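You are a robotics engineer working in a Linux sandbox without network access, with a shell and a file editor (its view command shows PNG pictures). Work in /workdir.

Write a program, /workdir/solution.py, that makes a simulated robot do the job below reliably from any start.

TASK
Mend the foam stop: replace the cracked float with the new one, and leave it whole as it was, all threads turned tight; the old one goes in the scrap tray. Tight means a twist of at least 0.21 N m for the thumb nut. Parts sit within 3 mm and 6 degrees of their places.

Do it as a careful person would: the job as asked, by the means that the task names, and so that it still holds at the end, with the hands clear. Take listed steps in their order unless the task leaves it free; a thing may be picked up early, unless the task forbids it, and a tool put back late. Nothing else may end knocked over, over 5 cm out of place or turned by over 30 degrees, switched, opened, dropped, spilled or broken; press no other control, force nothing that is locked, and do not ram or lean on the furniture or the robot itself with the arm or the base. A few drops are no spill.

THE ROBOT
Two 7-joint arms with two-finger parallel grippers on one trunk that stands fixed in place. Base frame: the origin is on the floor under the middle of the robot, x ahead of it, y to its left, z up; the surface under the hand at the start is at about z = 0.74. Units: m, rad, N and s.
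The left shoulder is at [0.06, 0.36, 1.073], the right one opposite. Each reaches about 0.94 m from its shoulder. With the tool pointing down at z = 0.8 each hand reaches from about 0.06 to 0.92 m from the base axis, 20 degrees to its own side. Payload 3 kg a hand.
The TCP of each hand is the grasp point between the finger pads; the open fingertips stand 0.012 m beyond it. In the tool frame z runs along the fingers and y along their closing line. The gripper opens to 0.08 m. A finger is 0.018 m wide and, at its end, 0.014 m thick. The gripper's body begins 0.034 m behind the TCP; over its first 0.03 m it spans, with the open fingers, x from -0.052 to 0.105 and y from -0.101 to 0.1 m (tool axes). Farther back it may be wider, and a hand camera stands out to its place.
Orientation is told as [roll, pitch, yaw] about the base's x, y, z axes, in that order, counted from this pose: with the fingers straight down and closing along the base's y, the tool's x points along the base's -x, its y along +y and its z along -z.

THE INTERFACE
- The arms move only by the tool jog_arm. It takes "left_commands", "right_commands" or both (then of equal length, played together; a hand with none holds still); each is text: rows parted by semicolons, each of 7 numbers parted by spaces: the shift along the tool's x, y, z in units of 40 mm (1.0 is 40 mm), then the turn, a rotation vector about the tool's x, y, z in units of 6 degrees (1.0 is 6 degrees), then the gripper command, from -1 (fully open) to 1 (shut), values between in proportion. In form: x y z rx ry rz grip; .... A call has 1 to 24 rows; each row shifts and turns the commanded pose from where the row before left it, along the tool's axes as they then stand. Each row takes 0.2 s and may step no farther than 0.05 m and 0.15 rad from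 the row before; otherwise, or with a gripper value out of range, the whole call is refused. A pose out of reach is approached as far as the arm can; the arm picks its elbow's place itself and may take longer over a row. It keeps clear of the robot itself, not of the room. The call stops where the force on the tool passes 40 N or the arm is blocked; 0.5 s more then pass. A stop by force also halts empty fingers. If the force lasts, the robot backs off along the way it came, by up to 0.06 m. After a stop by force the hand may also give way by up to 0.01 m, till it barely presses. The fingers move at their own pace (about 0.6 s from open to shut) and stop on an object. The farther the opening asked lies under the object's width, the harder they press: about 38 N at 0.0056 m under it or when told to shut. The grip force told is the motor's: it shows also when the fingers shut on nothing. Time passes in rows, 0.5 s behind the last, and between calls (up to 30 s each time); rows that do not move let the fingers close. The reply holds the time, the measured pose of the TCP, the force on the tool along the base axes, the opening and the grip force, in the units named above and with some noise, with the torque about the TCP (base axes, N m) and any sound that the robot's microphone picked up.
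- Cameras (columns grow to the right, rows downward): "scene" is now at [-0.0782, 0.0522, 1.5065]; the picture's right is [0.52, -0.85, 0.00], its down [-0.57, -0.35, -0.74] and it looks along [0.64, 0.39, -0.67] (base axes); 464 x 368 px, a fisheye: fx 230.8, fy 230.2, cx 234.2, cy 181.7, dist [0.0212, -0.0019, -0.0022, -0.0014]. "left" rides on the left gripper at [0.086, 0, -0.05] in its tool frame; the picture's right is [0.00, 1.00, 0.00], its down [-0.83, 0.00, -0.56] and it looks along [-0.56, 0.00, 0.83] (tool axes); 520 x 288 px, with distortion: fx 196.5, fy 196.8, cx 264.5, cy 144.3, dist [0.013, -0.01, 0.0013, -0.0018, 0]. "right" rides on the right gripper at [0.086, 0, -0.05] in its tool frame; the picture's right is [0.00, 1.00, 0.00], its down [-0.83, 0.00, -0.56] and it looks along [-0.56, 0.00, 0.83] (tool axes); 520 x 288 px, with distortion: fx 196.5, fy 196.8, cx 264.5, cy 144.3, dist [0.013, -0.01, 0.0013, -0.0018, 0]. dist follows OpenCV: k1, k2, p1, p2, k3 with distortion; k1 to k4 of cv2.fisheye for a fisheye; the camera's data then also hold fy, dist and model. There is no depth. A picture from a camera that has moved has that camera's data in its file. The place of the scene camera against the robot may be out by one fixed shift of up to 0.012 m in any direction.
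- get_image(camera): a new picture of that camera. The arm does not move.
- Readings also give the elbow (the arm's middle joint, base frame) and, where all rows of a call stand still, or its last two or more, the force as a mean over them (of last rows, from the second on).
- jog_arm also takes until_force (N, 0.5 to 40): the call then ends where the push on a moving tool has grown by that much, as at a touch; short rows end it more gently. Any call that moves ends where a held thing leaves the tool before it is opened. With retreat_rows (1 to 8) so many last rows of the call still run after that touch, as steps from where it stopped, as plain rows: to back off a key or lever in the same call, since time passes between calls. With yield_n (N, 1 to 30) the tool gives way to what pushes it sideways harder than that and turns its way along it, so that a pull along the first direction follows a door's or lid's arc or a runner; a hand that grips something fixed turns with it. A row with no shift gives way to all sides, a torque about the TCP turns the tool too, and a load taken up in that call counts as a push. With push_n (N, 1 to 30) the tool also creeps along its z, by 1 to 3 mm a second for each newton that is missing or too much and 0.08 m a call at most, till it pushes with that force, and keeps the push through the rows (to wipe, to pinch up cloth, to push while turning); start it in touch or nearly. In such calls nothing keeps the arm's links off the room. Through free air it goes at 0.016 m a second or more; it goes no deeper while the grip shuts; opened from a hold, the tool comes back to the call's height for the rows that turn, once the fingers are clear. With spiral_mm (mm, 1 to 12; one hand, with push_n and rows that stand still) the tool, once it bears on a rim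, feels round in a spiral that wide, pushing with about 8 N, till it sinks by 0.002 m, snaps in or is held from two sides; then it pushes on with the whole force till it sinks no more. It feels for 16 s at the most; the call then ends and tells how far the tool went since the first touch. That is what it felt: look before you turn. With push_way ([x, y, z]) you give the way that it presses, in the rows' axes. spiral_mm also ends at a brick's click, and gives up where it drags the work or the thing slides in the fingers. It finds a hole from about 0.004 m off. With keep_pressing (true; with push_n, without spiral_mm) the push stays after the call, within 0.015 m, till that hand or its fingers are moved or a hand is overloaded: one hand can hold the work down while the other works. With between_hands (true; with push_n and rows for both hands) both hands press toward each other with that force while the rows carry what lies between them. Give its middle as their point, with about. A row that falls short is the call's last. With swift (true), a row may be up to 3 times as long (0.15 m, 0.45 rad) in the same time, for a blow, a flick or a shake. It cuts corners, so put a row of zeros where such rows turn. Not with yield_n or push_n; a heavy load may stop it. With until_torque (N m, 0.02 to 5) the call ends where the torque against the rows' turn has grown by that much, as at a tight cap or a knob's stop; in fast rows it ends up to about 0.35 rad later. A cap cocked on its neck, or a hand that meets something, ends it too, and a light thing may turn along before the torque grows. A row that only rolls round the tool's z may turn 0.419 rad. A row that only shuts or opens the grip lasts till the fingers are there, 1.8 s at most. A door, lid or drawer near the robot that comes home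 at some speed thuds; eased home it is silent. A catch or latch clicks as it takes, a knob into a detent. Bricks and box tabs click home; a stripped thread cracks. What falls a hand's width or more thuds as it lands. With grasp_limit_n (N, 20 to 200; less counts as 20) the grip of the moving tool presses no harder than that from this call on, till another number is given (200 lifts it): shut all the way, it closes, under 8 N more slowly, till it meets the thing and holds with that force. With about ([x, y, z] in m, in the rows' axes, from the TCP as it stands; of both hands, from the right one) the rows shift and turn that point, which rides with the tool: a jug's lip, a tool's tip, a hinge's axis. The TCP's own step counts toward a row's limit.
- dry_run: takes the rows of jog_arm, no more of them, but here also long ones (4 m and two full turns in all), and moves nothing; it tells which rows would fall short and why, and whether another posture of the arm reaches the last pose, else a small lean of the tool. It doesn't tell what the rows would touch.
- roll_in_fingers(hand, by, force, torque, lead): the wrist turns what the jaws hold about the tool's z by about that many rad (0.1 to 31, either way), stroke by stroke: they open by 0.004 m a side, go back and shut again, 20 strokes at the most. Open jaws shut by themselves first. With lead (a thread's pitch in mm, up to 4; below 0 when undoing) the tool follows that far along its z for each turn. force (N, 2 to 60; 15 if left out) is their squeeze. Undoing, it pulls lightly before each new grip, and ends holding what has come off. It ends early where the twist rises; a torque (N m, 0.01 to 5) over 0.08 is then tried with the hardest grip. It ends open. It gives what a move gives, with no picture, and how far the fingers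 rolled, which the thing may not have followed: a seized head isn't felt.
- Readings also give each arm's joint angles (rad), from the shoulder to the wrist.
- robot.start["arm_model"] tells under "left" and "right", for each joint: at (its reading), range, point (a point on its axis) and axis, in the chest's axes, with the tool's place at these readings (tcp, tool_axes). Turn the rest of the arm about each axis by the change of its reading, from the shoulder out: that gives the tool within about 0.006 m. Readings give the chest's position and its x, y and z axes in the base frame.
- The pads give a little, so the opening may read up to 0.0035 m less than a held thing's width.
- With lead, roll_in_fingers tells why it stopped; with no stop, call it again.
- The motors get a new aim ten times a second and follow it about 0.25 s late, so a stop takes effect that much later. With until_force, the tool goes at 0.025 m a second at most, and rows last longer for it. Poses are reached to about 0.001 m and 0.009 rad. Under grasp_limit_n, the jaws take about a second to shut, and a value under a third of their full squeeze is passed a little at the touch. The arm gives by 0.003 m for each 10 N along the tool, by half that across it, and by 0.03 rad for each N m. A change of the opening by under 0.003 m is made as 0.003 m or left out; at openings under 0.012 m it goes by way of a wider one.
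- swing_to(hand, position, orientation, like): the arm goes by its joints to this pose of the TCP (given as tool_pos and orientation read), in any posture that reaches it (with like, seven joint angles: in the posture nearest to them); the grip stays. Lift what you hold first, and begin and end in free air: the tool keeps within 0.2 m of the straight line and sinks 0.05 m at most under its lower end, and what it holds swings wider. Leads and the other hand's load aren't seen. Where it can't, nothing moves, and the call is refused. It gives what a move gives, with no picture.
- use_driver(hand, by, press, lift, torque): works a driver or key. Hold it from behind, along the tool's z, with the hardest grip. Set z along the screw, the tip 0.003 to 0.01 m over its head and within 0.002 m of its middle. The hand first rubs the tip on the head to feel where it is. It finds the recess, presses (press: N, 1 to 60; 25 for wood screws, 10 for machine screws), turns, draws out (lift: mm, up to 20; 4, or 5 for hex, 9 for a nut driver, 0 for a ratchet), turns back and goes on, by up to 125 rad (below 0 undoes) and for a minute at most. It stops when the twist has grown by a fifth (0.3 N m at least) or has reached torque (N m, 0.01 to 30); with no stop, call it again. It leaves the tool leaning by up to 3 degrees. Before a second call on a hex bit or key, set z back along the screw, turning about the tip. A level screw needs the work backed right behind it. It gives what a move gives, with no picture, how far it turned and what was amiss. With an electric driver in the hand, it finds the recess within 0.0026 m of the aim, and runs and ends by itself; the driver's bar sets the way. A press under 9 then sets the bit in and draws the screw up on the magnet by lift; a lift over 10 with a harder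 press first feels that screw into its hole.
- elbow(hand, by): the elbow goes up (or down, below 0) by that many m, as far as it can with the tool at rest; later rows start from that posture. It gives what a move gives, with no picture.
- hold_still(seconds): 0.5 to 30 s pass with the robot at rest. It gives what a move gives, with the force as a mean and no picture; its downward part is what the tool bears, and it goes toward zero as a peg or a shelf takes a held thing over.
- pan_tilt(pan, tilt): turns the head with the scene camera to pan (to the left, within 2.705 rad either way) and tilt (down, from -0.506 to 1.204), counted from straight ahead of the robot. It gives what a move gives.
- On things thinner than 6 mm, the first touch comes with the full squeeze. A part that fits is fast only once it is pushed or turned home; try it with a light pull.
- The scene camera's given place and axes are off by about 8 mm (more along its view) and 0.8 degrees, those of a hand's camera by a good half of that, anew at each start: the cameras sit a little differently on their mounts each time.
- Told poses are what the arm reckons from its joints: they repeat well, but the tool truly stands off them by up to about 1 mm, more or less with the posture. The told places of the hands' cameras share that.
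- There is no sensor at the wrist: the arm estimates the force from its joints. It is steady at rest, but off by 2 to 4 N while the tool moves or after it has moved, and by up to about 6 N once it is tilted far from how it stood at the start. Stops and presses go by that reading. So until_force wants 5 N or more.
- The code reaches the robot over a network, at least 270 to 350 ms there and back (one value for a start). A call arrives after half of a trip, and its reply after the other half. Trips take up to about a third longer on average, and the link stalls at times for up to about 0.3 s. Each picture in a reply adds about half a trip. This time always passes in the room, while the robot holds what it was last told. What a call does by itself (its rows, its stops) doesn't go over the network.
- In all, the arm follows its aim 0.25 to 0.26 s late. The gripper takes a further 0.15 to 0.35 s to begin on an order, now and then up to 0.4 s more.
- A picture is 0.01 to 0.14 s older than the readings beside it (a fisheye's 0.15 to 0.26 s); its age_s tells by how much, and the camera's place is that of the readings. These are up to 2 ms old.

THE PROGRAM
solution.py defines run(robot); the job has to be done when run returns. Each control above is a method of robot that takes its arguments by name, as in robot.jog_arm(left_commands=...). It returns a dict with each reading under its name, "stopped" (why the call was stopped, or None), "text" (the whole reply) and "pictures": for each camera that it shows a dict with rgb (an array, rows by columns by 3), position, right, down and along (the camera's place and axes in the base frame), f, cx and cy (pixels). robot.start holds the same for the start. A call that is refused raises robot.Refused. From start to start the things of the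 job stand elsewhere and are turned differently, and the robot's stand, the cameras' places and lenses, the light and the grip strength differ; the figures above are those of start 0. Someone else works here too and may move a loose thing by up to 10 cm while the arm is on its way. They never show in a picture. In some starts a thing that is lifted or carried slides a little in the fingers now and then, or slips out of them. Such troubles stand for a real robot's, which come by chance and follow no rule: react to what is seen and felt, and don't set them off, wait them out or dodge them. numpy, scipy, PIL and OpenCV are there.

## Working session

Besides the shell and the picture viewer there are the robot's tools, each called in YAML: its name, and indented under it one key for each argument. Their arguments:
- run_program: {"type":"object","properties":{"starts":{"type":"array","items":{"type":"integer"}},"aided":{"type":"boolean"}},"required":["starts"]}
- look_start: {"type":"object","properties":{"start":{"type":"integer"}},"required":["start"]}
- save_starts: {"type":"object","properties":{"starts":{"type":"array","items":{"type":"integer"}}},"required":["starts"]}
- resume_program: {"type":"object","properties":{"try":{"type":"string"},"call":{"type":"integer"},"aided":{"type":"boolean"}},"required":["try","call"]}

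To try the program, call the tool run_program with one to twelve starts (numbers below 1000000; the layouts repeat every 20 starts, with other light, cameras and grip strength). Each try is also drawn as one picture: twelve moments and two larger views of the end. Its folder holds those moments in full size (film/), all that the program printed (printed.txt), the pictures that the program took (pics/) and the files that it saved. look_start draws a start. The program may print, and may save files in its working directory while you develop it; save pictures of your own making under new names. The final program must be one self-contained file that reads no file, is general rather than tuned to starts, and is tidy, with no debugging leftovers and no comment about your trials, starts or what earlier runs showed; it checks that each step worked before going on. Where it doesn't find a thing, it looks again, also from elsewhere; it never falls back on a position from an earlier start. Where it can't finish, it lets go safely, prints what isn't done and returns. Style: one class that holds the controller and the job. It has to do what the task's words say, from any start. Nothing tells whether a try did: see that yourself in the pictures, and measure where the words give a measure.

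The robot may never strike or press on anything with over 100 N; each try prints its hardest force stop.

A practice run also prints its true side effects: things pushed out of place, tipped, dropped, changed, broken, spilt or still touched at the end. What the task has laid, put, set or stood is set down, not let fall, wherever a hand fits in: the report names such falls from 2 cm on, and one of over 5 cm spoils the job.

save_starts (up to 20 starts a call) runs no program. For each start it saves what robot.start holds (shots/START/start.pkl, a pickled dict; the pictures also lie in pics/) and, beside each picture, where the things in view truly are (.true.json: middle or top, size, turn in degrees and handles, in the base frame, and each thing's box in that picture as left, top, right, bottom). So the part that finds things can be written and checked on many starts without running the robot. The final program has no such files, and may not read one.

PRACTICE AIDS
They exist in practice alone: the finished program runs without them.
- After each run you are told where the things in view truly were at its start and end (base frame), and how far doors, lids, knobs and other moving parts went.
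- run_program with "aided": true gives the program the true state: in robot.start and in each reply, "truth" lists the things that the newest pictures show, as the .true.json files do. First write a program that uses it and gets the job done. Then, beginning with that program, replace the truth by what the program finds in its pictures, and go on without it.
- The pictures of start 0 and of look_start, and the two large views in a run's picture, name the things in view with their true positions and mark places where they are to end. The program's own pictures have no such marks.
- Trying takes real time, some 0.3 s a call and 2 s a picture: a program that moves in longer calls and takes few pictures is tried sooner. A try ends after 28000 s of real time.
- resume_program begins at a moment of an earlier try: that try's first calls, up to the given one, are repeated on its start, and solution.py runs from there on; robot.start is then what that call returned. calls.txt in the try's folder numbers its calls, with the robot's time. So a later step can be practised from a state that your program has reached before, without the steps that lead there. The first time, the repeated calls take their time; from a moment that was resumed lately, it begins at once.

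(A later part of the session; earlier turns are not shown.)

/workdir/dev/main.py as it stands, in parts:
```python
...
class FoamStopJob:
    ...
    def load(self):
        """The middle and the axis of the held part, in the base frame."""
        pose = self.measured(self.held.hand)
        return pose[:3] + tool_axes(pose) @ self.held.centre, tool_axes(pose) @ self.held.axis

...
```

View /workdir/runs/044_start201/film.png

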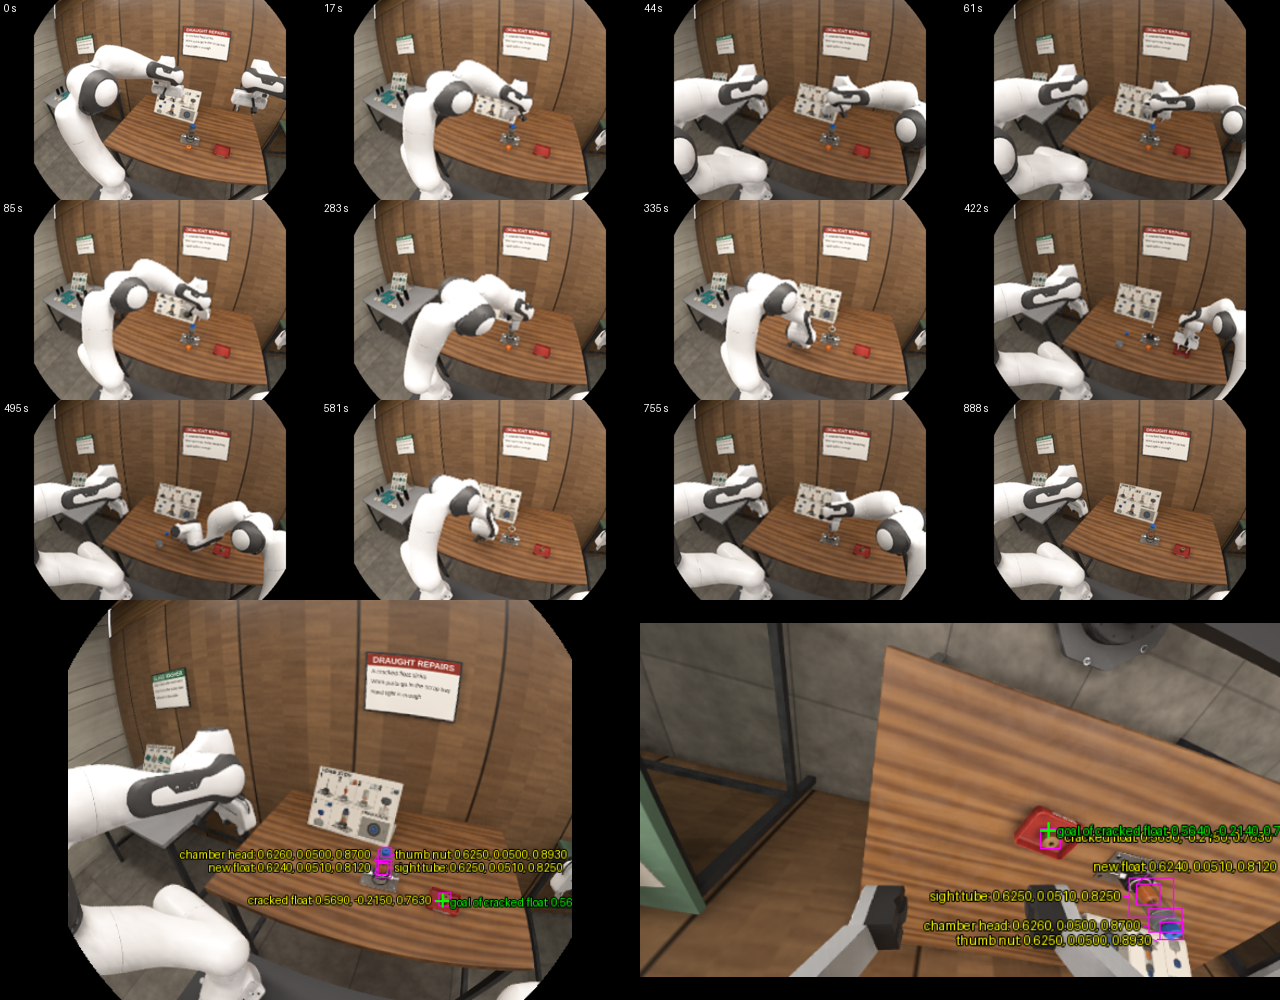

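run_program:
  starts: [204,205,206,207,208,209,210,211]

```text
start 204: the program ran to its end; ended at 938 s after 304 calls; force stops 0; side effects: none; picture: runs/045_start204/film.png
truly, at the start (base frame, m): new float middle [0.406, 0.124, 0.759], turned 107.0 degrees; sight tube middle [0.525, 0.1, 0.825], turned -90.0 degrees; chamber head middle [0.525, 0.1, 0.87], turned -90.0 degrees; thumb nut middle [0.525, 0.1, 0.893], turned -90.0 degrees; cracked float middle [0.525, 0.1, 0.812], turned -90.0 degrees; fob scrap top [0.636, -0.088, 0.744], turned -102.0 degrees; leaflet middle [0.789, 0.335, 0.873], turned -69.0 degrees; scrap tray middle [0.636, -0.088, 0.754], turned -102.0 degrees
truly, at the end (base frame, m): new float middle [0.524, 0.101, 0.812], turned -15.0 degrees; sight tube middle [0.525, 0.1, 0.825], turned -74.0 degrees; chamber head middle [0.526, 0.1, 0.87], turned -121.0 degrees; thumb nut middle [0.525, 0.1, 0.893], turned -128.0 degrees; cracked float middle [0.632, -0.086, 0.763], turned -79.0 degrees; fob scrap top [0.636, -0.088, 0.744], turned -102.0 degrees
Trying again: the new float has slipped out of the fingers.
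Trying again: the new float has slipped out of the fingers.
The foam stop is mended, and the cracked float lies in the scrap tray.

start 205: the program ran to its end; ended at 788 s after 245 calls; force stops 0; side effects: none; picture: runs/045_start205/film.png
truly, at the start (base frame, m): new float middle [0.521, 0.212, 0.759], turned -112.0 degrees; sight tube middle [0.525, 0.05, 0.825], turned -90.0 degrees; chamber head middle [0.525, 0.05, 0.87], turned -90.0 degrees; thumb nut middle [0.525, 0.05, 0.893], turned -90.0 degrees; cracked float middle [0.525, 0.05, 0.812], turned -90.0 degrees; fob scrap top [0.523, -0.22, 0.744], turned -68.0 degrees; leaflet middle [0.786, 0.192, 0.873], turned -63.0 degrees; scrap tray middle [0.523, -0.22, 0.754], turned -68.0 degrees
truly, at the end (base frame, m): new float middle [0.524, 0.051, 0.812], turned -123.0 degrees; sight tube middle [0.525, 0.051, 0.825], turned -104.0 degrees; chamber head middle [0.525, 0.051, 0.87], turned -97.0 degrees; thumb nut middle [0.525, 0.05, 0.893], turned -130.0 degrees; cracked float middle [0.529, -0.223, 0.763], turned 155.0 degrees; fob scrap top [0.523, -0.219, 0.744], turned -68.0 degrees
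Trying again: the chamber head is not seen where it was.
The foam stop is mended, and the cracked float lies in the scrap tray.

start 206: the program ran to its end; ended at 812 s after 256 calls; force stops 0; side effects: none; picture: runs/045_start206/film.png
truly, at the start (base frame, m): new float middle [0.427, 0.257, 0.759], turned -119.0 degrees; sight tube middle [0.525, 0.15, 0.825], turned -90.0 degrees; chamber head middle [0.525, 0.15, 0.87], turned -90.0 degrees; thumb nut middle [0.525, 0.15, 0.893], turned -90.0 degrees; cracked float middle [0.525, 0.15, 0.812], turned -90.0 degrees; fob scrap top [0.561, -0.041, 0.744], turned -64.0 degrees; scrap tray middle [0.561, -0.041, 0.754], turned -64.0 degrees
truly, at the end (base frame, m): new float middle [0.524, 0.151, 0.812], turned -129.0 degrees; sight tube middle [0.525, 0.15, 0.825], turned -121.0 degrees; chamber head middle [0.526, 0.15, 0.87], turned -76.0 degrees; thumb nut middle [0.525, 0.15, 0.893], turned -110.0 degrees; cracked float middle [0.557, -0.038, 0.763], turned -90.0 degrees; fob scrap top [0.562, -0.04, 0.744], turned -64.0 degrees
The foam stop is mended, and the cracked float lies in the scrap tray.

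start 207: the program ran to its end; ended at 683 s after 300 calls; force stops 0; side effects: fob float on the floor; picture: runs/045_start207/film.png
truly, at the start (base frame, m): new float middle [0.619, 0.286, 0.759], turned -152.0 degrees; sight tube middle [0.625, 0.1, 0.825], turned -90.0 degrees; chamber head middle [0.625, 0.1, 0.87], turned -90.0 degrees; thumb nut middle [0.625, 0.1, 0.893], turned -90.0 degrees; cracked float middle [0.625, 0.1, 0.812], turned -90.0 degrees; fob scrap top [0.747, 0.016, 0.744], turned -97.0 degrees
truly, at the end (base frame, m): sight tube middle [0.644, -0.196, 0.78], turned -129.0 degrees; chamber head middle [0.562, -0.09, 0.753], turned -86.0 degrees; thumb nut middle [0.477, 0.076, 0.75], turned -89.0 degrees; cracked float middle [0.74, -0.005, 0.763], turned -137.0 degrees; fob scrap top [0.747, 0.016, 0.744], turned -97.0 degrees
Trying again: the cracked float has slipped out of the fingers.
Trying again: the new float has slipped out of the fingers.
Stopped: the new float is nowhere to be seen. Not done: fitting the new float, refitting the tube, refitting the head, refitting the nut, tightening the nut.

start 208: the program ran to its end; ended at 852 s after 286 calls; force stops 0; side effects: none; picture: runs/045_start208/film.png
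truly, at the start (base frame, m): new float middle [0.514, 0.033, 0.759], turned 84.0 degrees; sight tube middle [0.625, 0.1, 0.825], turned -90.0 degrees; chamber head middle [0.625, 0.1, 0.87], turned -90.0 degrees; thumb nut middle [0.625, 0.1, 0.893], turned -90.0 degrees; cracked float middle [0.625, 0.1, 0.812], turned -90.0 degrees; fob scrap top [0.695, -0.059, 0.744], turned -78.0 degrees
truly, at the end (base frame, m): new float middle [0.624, 0.099, 0.812], turned 95.0 degrees; sight tube middle [0.625, 0.1, 0.825], turned -59.0 degrees; chamber head middle [0.625, 0.099, 0.87], turned -82.0 degrees; thumb nut middle [0.625, 0.1, 0.893], turned -105.0 degrees; cracked float middle [0.69, -0.061, 0.763], turned -128.0 degrees; fob scrap top [0.695, -0.059, 0.744], turned -78.0 degrees
Trying again: the sight tube has slipped out of the fingers.
Trying again: the sight tube has slipped out of the fingers.
The foam stop is mended, and the cracked float lies in the scrap tray.

start 209: the program ran to its end; ended at 780 s after 242 calls; force stops 0; side effects: none; picture: runs/045_start209/film.png
truly, at the start (base frame, m): new float middle [0.421, 0.225, 0.759], turned -87.0 degrees; sight tube middle [0.525, 0.15, 0.825], turned -90.0 degrees; chamber head middle [0.525, 0.15, 0.87], turned -90.0 degrees; thumb nut middle [0.525, 0.15, 0.893], turned -90.0 degrees; cracked float middle [0.525, 0.15, 0.812], turned -90.0 degrees; fob scrap top [0.488, -0.101, 0.744], turned -80.0 degrees; scrap tray middle [0.488, -0.101, 0.754], turned -80.0 degrees
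truly, at the end (base frame, m): new float middle [0.525, 0.151, 0.812], turned -97.0 degrees; sight tube middle [0.524, 0.151, 0.825], turned -90.0 degrees; chamber head middle [0.525, 0.151, 0.87], turned -61.0 degrees; thumb nut middle [0.525, 0.15, 0.893], turned -114.0 degrees; cracked float middle [0.495, -0.101, 0.763], turned 119.0 degrees; fob scrap top [0.488, -0.101, 0.744], turned -80.0 degrees
The foam stop is mended, and the cracked float lies in the scrap tray.

start 210: the program ran to its end; ended at 777 s after 252 calls; force stops 0; side effects: none; picture: runs/045_start210/film.png
truly, at the start (base frame, m): new float middle [0.675, 0.224, 0.759], turned 122.0 degrees; sight tube middle [0.575, 0.05, 0.825], turned -90.0 degrees; chamber head middle [0.575, 0.05, 0.87], turned -90.0 degrees; thumb nut middle [0.575, 0.05, 0.893], turned -90.0 degrees; cracked float middle [0.575, 0.05, 0.812], turned -90.0 degrees; fob scrap top [0.577, -0.184, 0.744], turned -124.0 degrees; scrap tray middle [0.577, -0.184, 0.754], turned -124.0 degrees; leaflet middle [0.859, 0.333, 0.873], turned -98.0 degrees
truly, at the end (base frame, m): new float middle [0.574, 0.05, 0.812], turned 134.0 degrees; sight tube middle [0.575, 0.05, 0.825], turned -92.0 degrees; chamber head middle [0.574, 0.05, 0.87], turned -97.0 degrees; thumb nut middle [0.575, 0.05, 0.893], turned -104.0 degrees; cracked float middle [0.575, -0.185, 0.763], turned -95.0 degrees; fob scrap top [0.577, -0.184, 0.744], turned -124.0 degrees
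Trying again: the thumb nut has slipped out of the fingers.
Trying again: the chamber head is not seen where it was.
The foam stop is mended, and the cracked float lies in the scrap tray.

start 211: the program ran to its end; ended at 802 s after 247 calls; force stops 0; side effects: none; picture: runs/045_start211/film.png
truly, at the start (base frame, m): new float middle [0.655, 0.216, 0.759], turned -23.0 degrees; sight tube middle [0.575, 0.1, 0.825], turned -90.0 degrees; chamber head middle [0.575, 0.1, 0.87], turned -90.0 degrees; thumb nut middle [0.575, 0.1, 0.893], turned -90.0 degrees; cracked float middle [0.575, 0.1, 0.812], turned -90.0 degrees; fob scrap top [0.675, -0.062, 0.744], turned -82.0 degrees; scrap tray middle [0.675, -0.062, 0.754], turned -82.0 degrees
truly, at the end (base frame, m): new float middle [0.576, 0.101, 0.812], turned -176.0 degrees; sight tube middle [0.575, 0.101, 0.825], turned -75.0 degrees; chamber head middle [0.576, 0.1, 0.87], turned -89.0 degrees; thumb nut middle [0.575, 0.1, 0.893], turned -130.0 degrees; cracked float middle [0.67, -0.062, 0.763], turned -92.0 degrees; fob scrap top [0.675, -0.062, 0.744], turned -82.0 degrees
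The foam stop is mended, and the cracked float lies in the scrap tray.
```

```bash
cd /workdir && cmp dev/main.py solution.py && echo "solution.py is the clean file" && for r in runs/045_*; do cmp -s $r/solution.py solution.py && echo "== $(basename $r): $(grep -v '^$' $r/printed.txt | tr '\n' '|')"; done
```

```text
solution.py is the clean file
== 045_start204: Trying again: the new float has slipped out of the fingers.|Trying again: the new float has slipped out of the fingers.|The foam stop is mended, and the cracked float lies in the scrap tray.|
== 045_start205: Trying again: the chamber head is not seen where it was.|The foam stop is mended, and the cracked float lies in the scrap tray.|
== 045_start206: The foam stop is mended, and the cracked float lies in the scrap tray.|
== 045_start207: Trying again: the cracked float has slipped out of the fingers.|Trying again: the new float has slipped out of the fingers.|Stopped: the new float is nowhere to be seen. Not done: fitting the new float, refitting the tube, refitting the head, refitting the nut, tightening the nut.|
== 045_start208: Trying again: the sight tube has slipped out of the fingers.|Trying again: the sight tube has slipped out of the fingers.|The foam stop is mended, and the cracked float lies in the scrap tray.|
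== 045_start209: The foam stop is mended, and the cracked float lies in the scrap tray.|
== 045_start210: Trying again: the thumb nut has slipped out of the fingers.|Trying again: the chamber head is not seen where it was.|The foam stop is mended, and the cracked float lies in the scrap tray.|
== 045_start211: The foam stop is mended, and the cracked float lies in the scrap tray.|
```

```bash
cd /workdir/runs/045_start207; ls pics | grep png | tr '\n' ' '; echo; awk 'NR>=140 && NR<=190' calls.txt | tr '\n' ';'; echo; python - <<'E'
import json,glob
for f in sorted(glob.glob('pics/*.json')):
    if 'true' in f: continue
    d=json.load(open(f)); print(f[5:-5],[round(x,3) for x in d['position']],end=' | ')
E
```

```text
000_left.png 000_right.png 000_scene.png 002_left.png 004_right.png 012_left.png 017_left.png 022_left.png 026_left.png 030_left.png 039_right.png 044_right.png 049_right.png 053_right.png 057_right.png 077_left.png 081_left.png 084_left.png 087_left.png 098_right.png 103_right.png 105_right.png 108_right.png 117_right.png 122_right.png 124_right.png 127_right.png 143_right.png 150_left.png 154_left.png 157_left.png 162_left.png 166_left.png 168_left.png 171_left.png 176_left.png 180_left.png 183_left.png 186_left.png 196_left.png 199_left.png 202_left.png 205_left.png 208_left.png 211_left.png 215_left.png 221_right.png 224_right.png 227_right.png 230_right.png 238_right.png 245_right.png 248_right.png 251_right.png 254_right.png 261_left.png 264_left.png 269_left.png 274_left.png 280_left.png 285_left.png 288_left.png 294_right.png 297_right.png 301_right.png 304_right.png 312_left.png 318_right.png 322_right.png 325_right.png 328_right.png 331_right.png 
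140 446.8 s get_image;141 451.3 s jog_arm;142 451.7 s get_image;143 453.7 s jog_arm;144 456.2 s jog_arm;145 456.5 s get_image;146 457.9 s dry_run;147 459.4 s jog_arm;148 461.2 s jog_arm;149 461.5 s get_image;150 462.7 s dry_run;151 465.1 s jog_arm;152 466.6 s jog_arm;153 466.9 s get_image;154 468.8 s jog_arm;155 473.3 s jog_arm;156 473.6 s get_image;157 475.9 s jog_arm;158 478.4 s jog_arm;159 478.7 s get_image;160 479.6 s dry_run;161 481.9 s jog_arm;162 484.3 s jog_arm;163 485.6 s jog_arm;164 488.4 s hold_still;165 488.9 s dry_run;166 490.0 s jog_arm;167 491.9 s jog_arm;168 492.2 s get_image;169 493.2 s dry_run;170 494.5 s jog_arm;171 494.9 s get_image;172 495.8 s dry_run;173 497.6 s jog_arm;174 498.0 s get_image;175 498.9 s dry_run;176 501.1 s jog_arm;177 501.4 s get_image;178 502.4 s dry_run;179 504.7 s jog_arm;180 505.1 s get_image;181 506.2 s dry_run;182 509.3 s jog_arm;183 509.7 s get_image;184 510.8 s dry_run;185 513.7 s jog_arm;186 514.1 s get_image;187 516.3 s jog_arm;188 518.1 s jog_arm;189 518.6 s dry_run;190 521.8 s jog_arm;
000_left [0.46, 0.338, 1.184] | 000_right [0.501, -0.185, 1.192] | 000_scene [-0.065, 0.025, 1.51] | 002_left [0.34, 0.179, 1.199] | 004_right [0.339, -0.181, 1.198] | 012_left [0.549, 0.136, 1.053] | 017_left [0.565, 0.04, 1.023] | 022_left [0.615, 0.186, 1.013] | 026_left [0.709, 0.127, 1.014] | 030_left [0.641, 0.111, 1.066] | 039_right [0.56, 0.046, 1.052] | 044_right [0.552, 0.143, 1.022] | 049_right [0.636, 0.014, 1.012] | 053_right [0.712, 0.095, 1.013] | 057_right [0.642, 0.095, 1.066] | 077_left [0.65, 0.017, 0.986] | 081_left [0.396, 0.104, 0.841] | 084_left [0.396, 0.104, 0.803] | 087_left [0.395, 0.105, 0.887] | 098_right [0.545, 0.063, 0.986] | 103_right [0.485, -0.132, 0.845] | 105_right [0.485, -0.133, 0.804] | 108_right [0.484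, -0.132, 0.888] | 117_right [0.639, 0.094, 1.081] | 122_right [0.652, -0.211, 0.938] | 124_right [0.653, -0.211, 0.899] | 127_right [0.652, -0.211, 0.984] | 143_right [0.622, 0.099, 1.032] | 150_left [0.63, 0.114, 1.054] | 154_left [0.632, 0.114, 0.919] | 157_left [0.632, 0.114, 1.049] | 162_left [0.596, -0.034, 0.986] | 166_left [0.78, 0.017, 0.908] | 168_left [0.78, 0.016, 0.867] | 171_left [0.78, 0.017, 0.951] | 176_left [0.75, 0.017, 1.032] | 180_left [0.629, 0.301, 0.948] | 183_left [0.632, 0.299, 0.863] | 186_left [0.63, 0.299, 0.947] | 196_left [0.624, 0.166, 1.032] | 199_left [0.599, 0.1, 1.032] | 202_left [0.78, 0.1, 1.032] | 205_left [0.6, 0.35, 1.032] | 208_left [0.42, 0.099, 1.032] | 211_left [0.78, 0.349, 1.032] | 215_left [0.42, 0.349, 1.032] | 221_right [0.599, -0.15, 1.031] | 224_right [0.778, -0.15, 1.032] | 227_right [0.42, -0.151, 1.032] | 230_right [0.251, 0.099, 1.032] | 238_right [0.249, 0.349, 1.032] | 245_right [0.599, -0.4, 1.032] | 248_right [0.779, -0.4, 1.032] | 251_right [0.42, -0.4, 1.031] | 254_right [0.249, -0.401, 1.03] | 261_left [0.597, 0.154, 0.973] | 264_left [0.576, 0.083, 0.973] | 269_left [0.753, 0.087, 0.973] | 274_left [0.593, 0.321, 0.974] | 280_left [0.411, 0.072, 0.974] | 285_left [0.765, 0.324, 0.975] | 288_left [0.435, 0.324, 0.974] | 294_right [0.589, -0.123, 0.972] | 297_right [0.753, -0.137, 0.973] | 301_right [0.405, -0.125, 0.972] | 304_right [0.232, 0.122, 0.973] | 312_left [0.28, 0.348, 0.974] | 318_right [0.275, -0.134, 0.973] | 322_right [0.609, -0.371, 0.972] | 325_right [0.766, -0.372, 0.973] | 328_right [0.437, -0.376, 0.972] | 331_right [0.279, -0.398, 0.972] | 
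```

View /workdir/runs/045_start207/film.png

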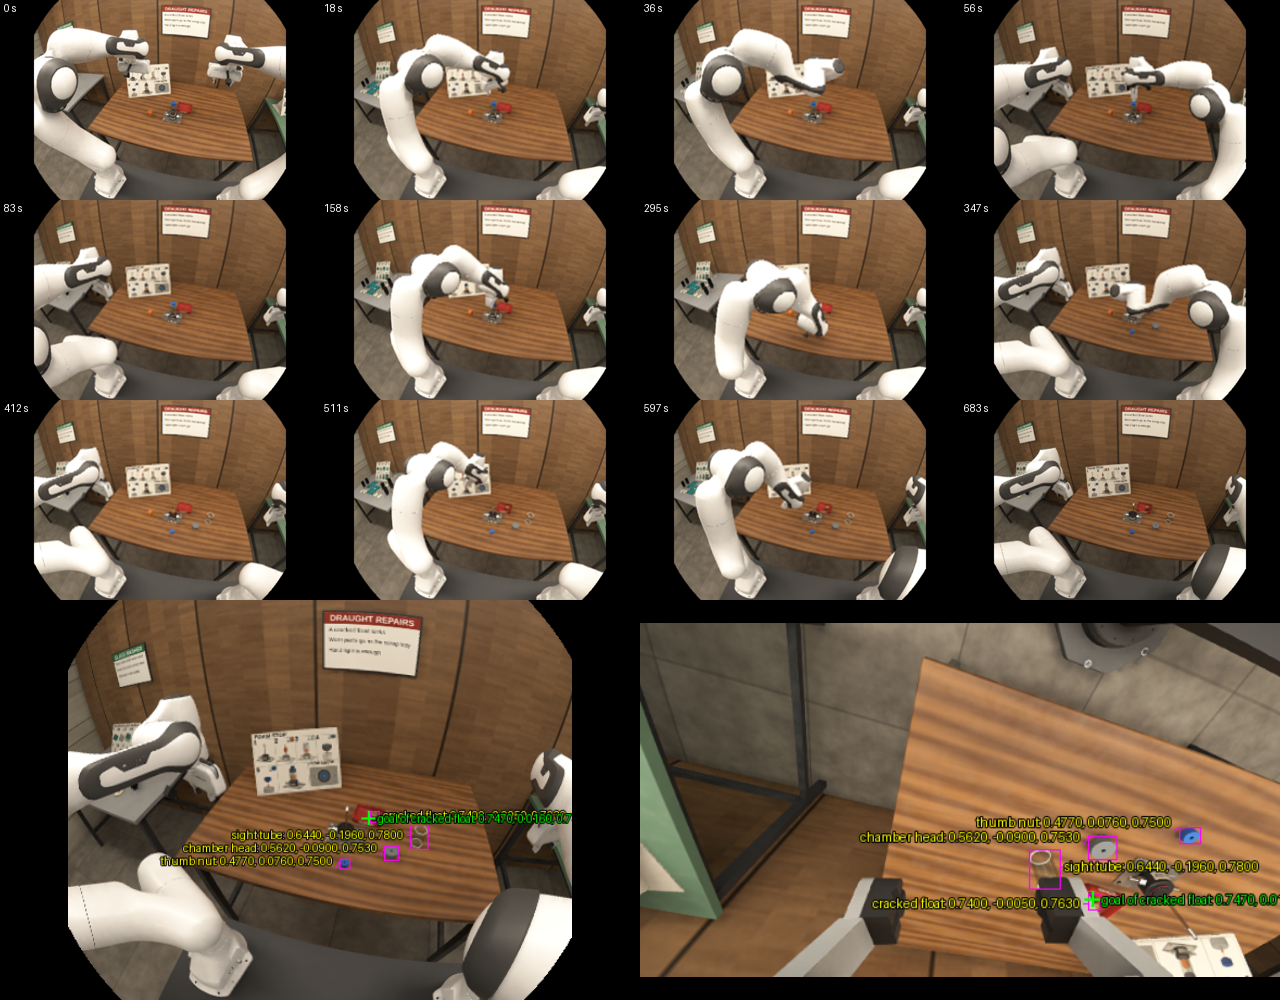

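```bash
cd /workdir; python - <<'E'
import cv2,numpy as np
ims=[cv2.imread(f'runs/045_start207/pics/{n}.png') for n in ('186_left','196_left','199_left','205_left','208_left','215_left')]
cv2.imwrite('pics/a.png',np.vstack([np.hstack(ims[i:i+2]) for i in (0,2,4)]))
E
ls runs/045_start207/film
```

```text
00_0s.png
01_18s.png
02_36s.png
03_56s.png
04_83s.png
05_158s.png
06_295s.png
07_347s.png
08_412s.png
09_511s.png
10_597s.png
11_683s.png
```

View /workdir/pics/a.png

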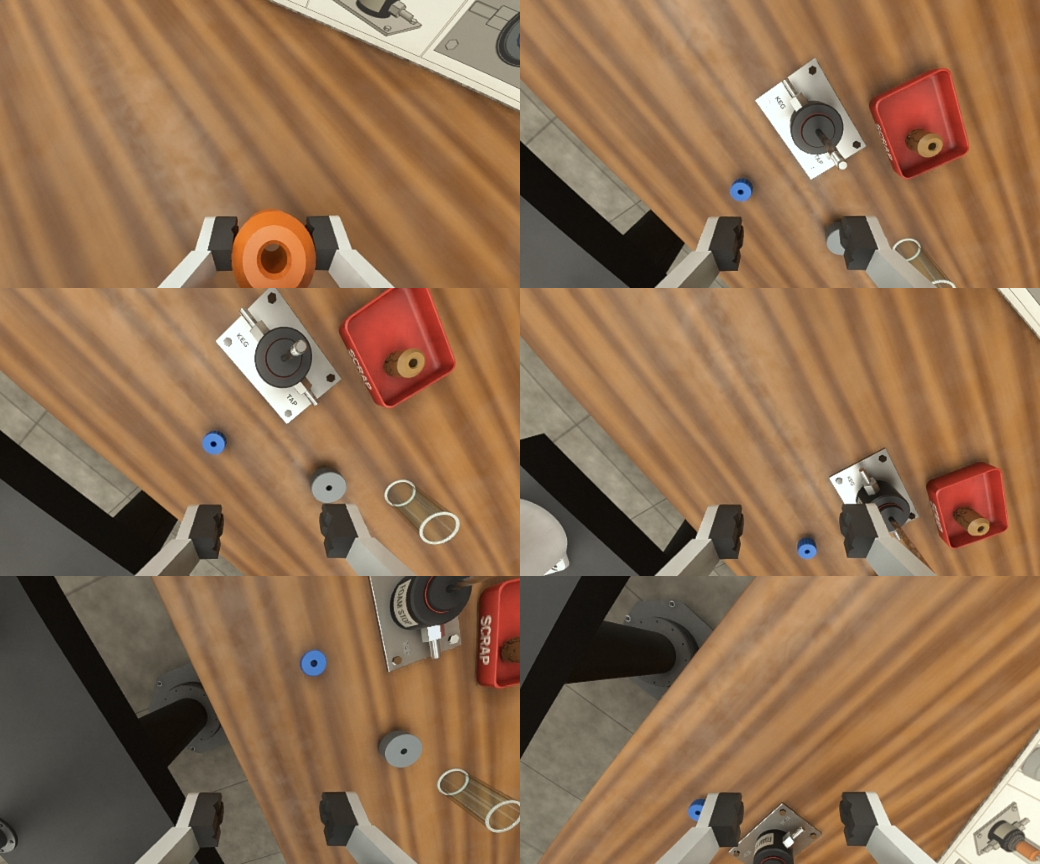

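```bash
cd /workdir && cmp solution.py dev/main_043.py && echo "same as tried file" && wc -l solution.py && python3 -m py_compile solution.py && echo compiles && grep -nE "open\(|pickle|truth|imwrite|np\.save|np\.load|\.json" solution.py | head; grep -nE "^(class|def|import|from) " solution.py
```

```text
same as tried file
1203 solution.py
compiles
7:from functools import cache
8:from itertools import product
9:from types import SimpleNamespace
11:import cv2
12:import numpy as np
13:from scipy.spatial.transform import Rotation
28:def turned_part(label, sections, seat, tilt, rise, plain, reversible):
59:def unit(vectors):
63:def ramp(x, zero, one):
67:def wrap(angle):
71:def level(angle):
76:def heading(vector):
80:def gap(a, b):
85:def circle(radius, height, count):
89:def turn(vector):
93:def frame_of(axis):
99:def tool_axes(pose):
103:def shifted(pose, shift):
107:def half_height(name, axis):
113:def same_way(name, axis, other):
117:def resting_axes(name):
124:def gripped(axis):
129:def lean(name, axis, tilts):
135:def resting_tilt(name, axis):
146:def sweep(profile, ys):
153:def hand_points(opening):
164:def arm_spheres(hand, poses):
182:def strain(hand, pose):
193:def make_view(picture, pose, opening):
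226:def remount(view, error):
232:def project(view, points):
245:def sample(image, pixels):
250:def in_sight(view, points):
264:def plan_view(view, cue, height):
270:def blobs(plan, radius):
275:def peaks(plan, least, count):
281:def match_rectangle(plan, size, allowed):
296:def inside_section(section, points):
306:def edge_points(name, eye, focal):
346:def find_edges(view, name, centre, frame, reach):
374:def fit_edges(scene, spread, reaches=(0.008, 0.006, 0.004, 0.002, 0.001, 0.001)):
409:def fit_part(view, name, centre, axis, spread, basis=np.eye(3)):
422:def best_fit(fits, least=FAINT):
427:class FoamStopJob:
1202:def run(robot):
```

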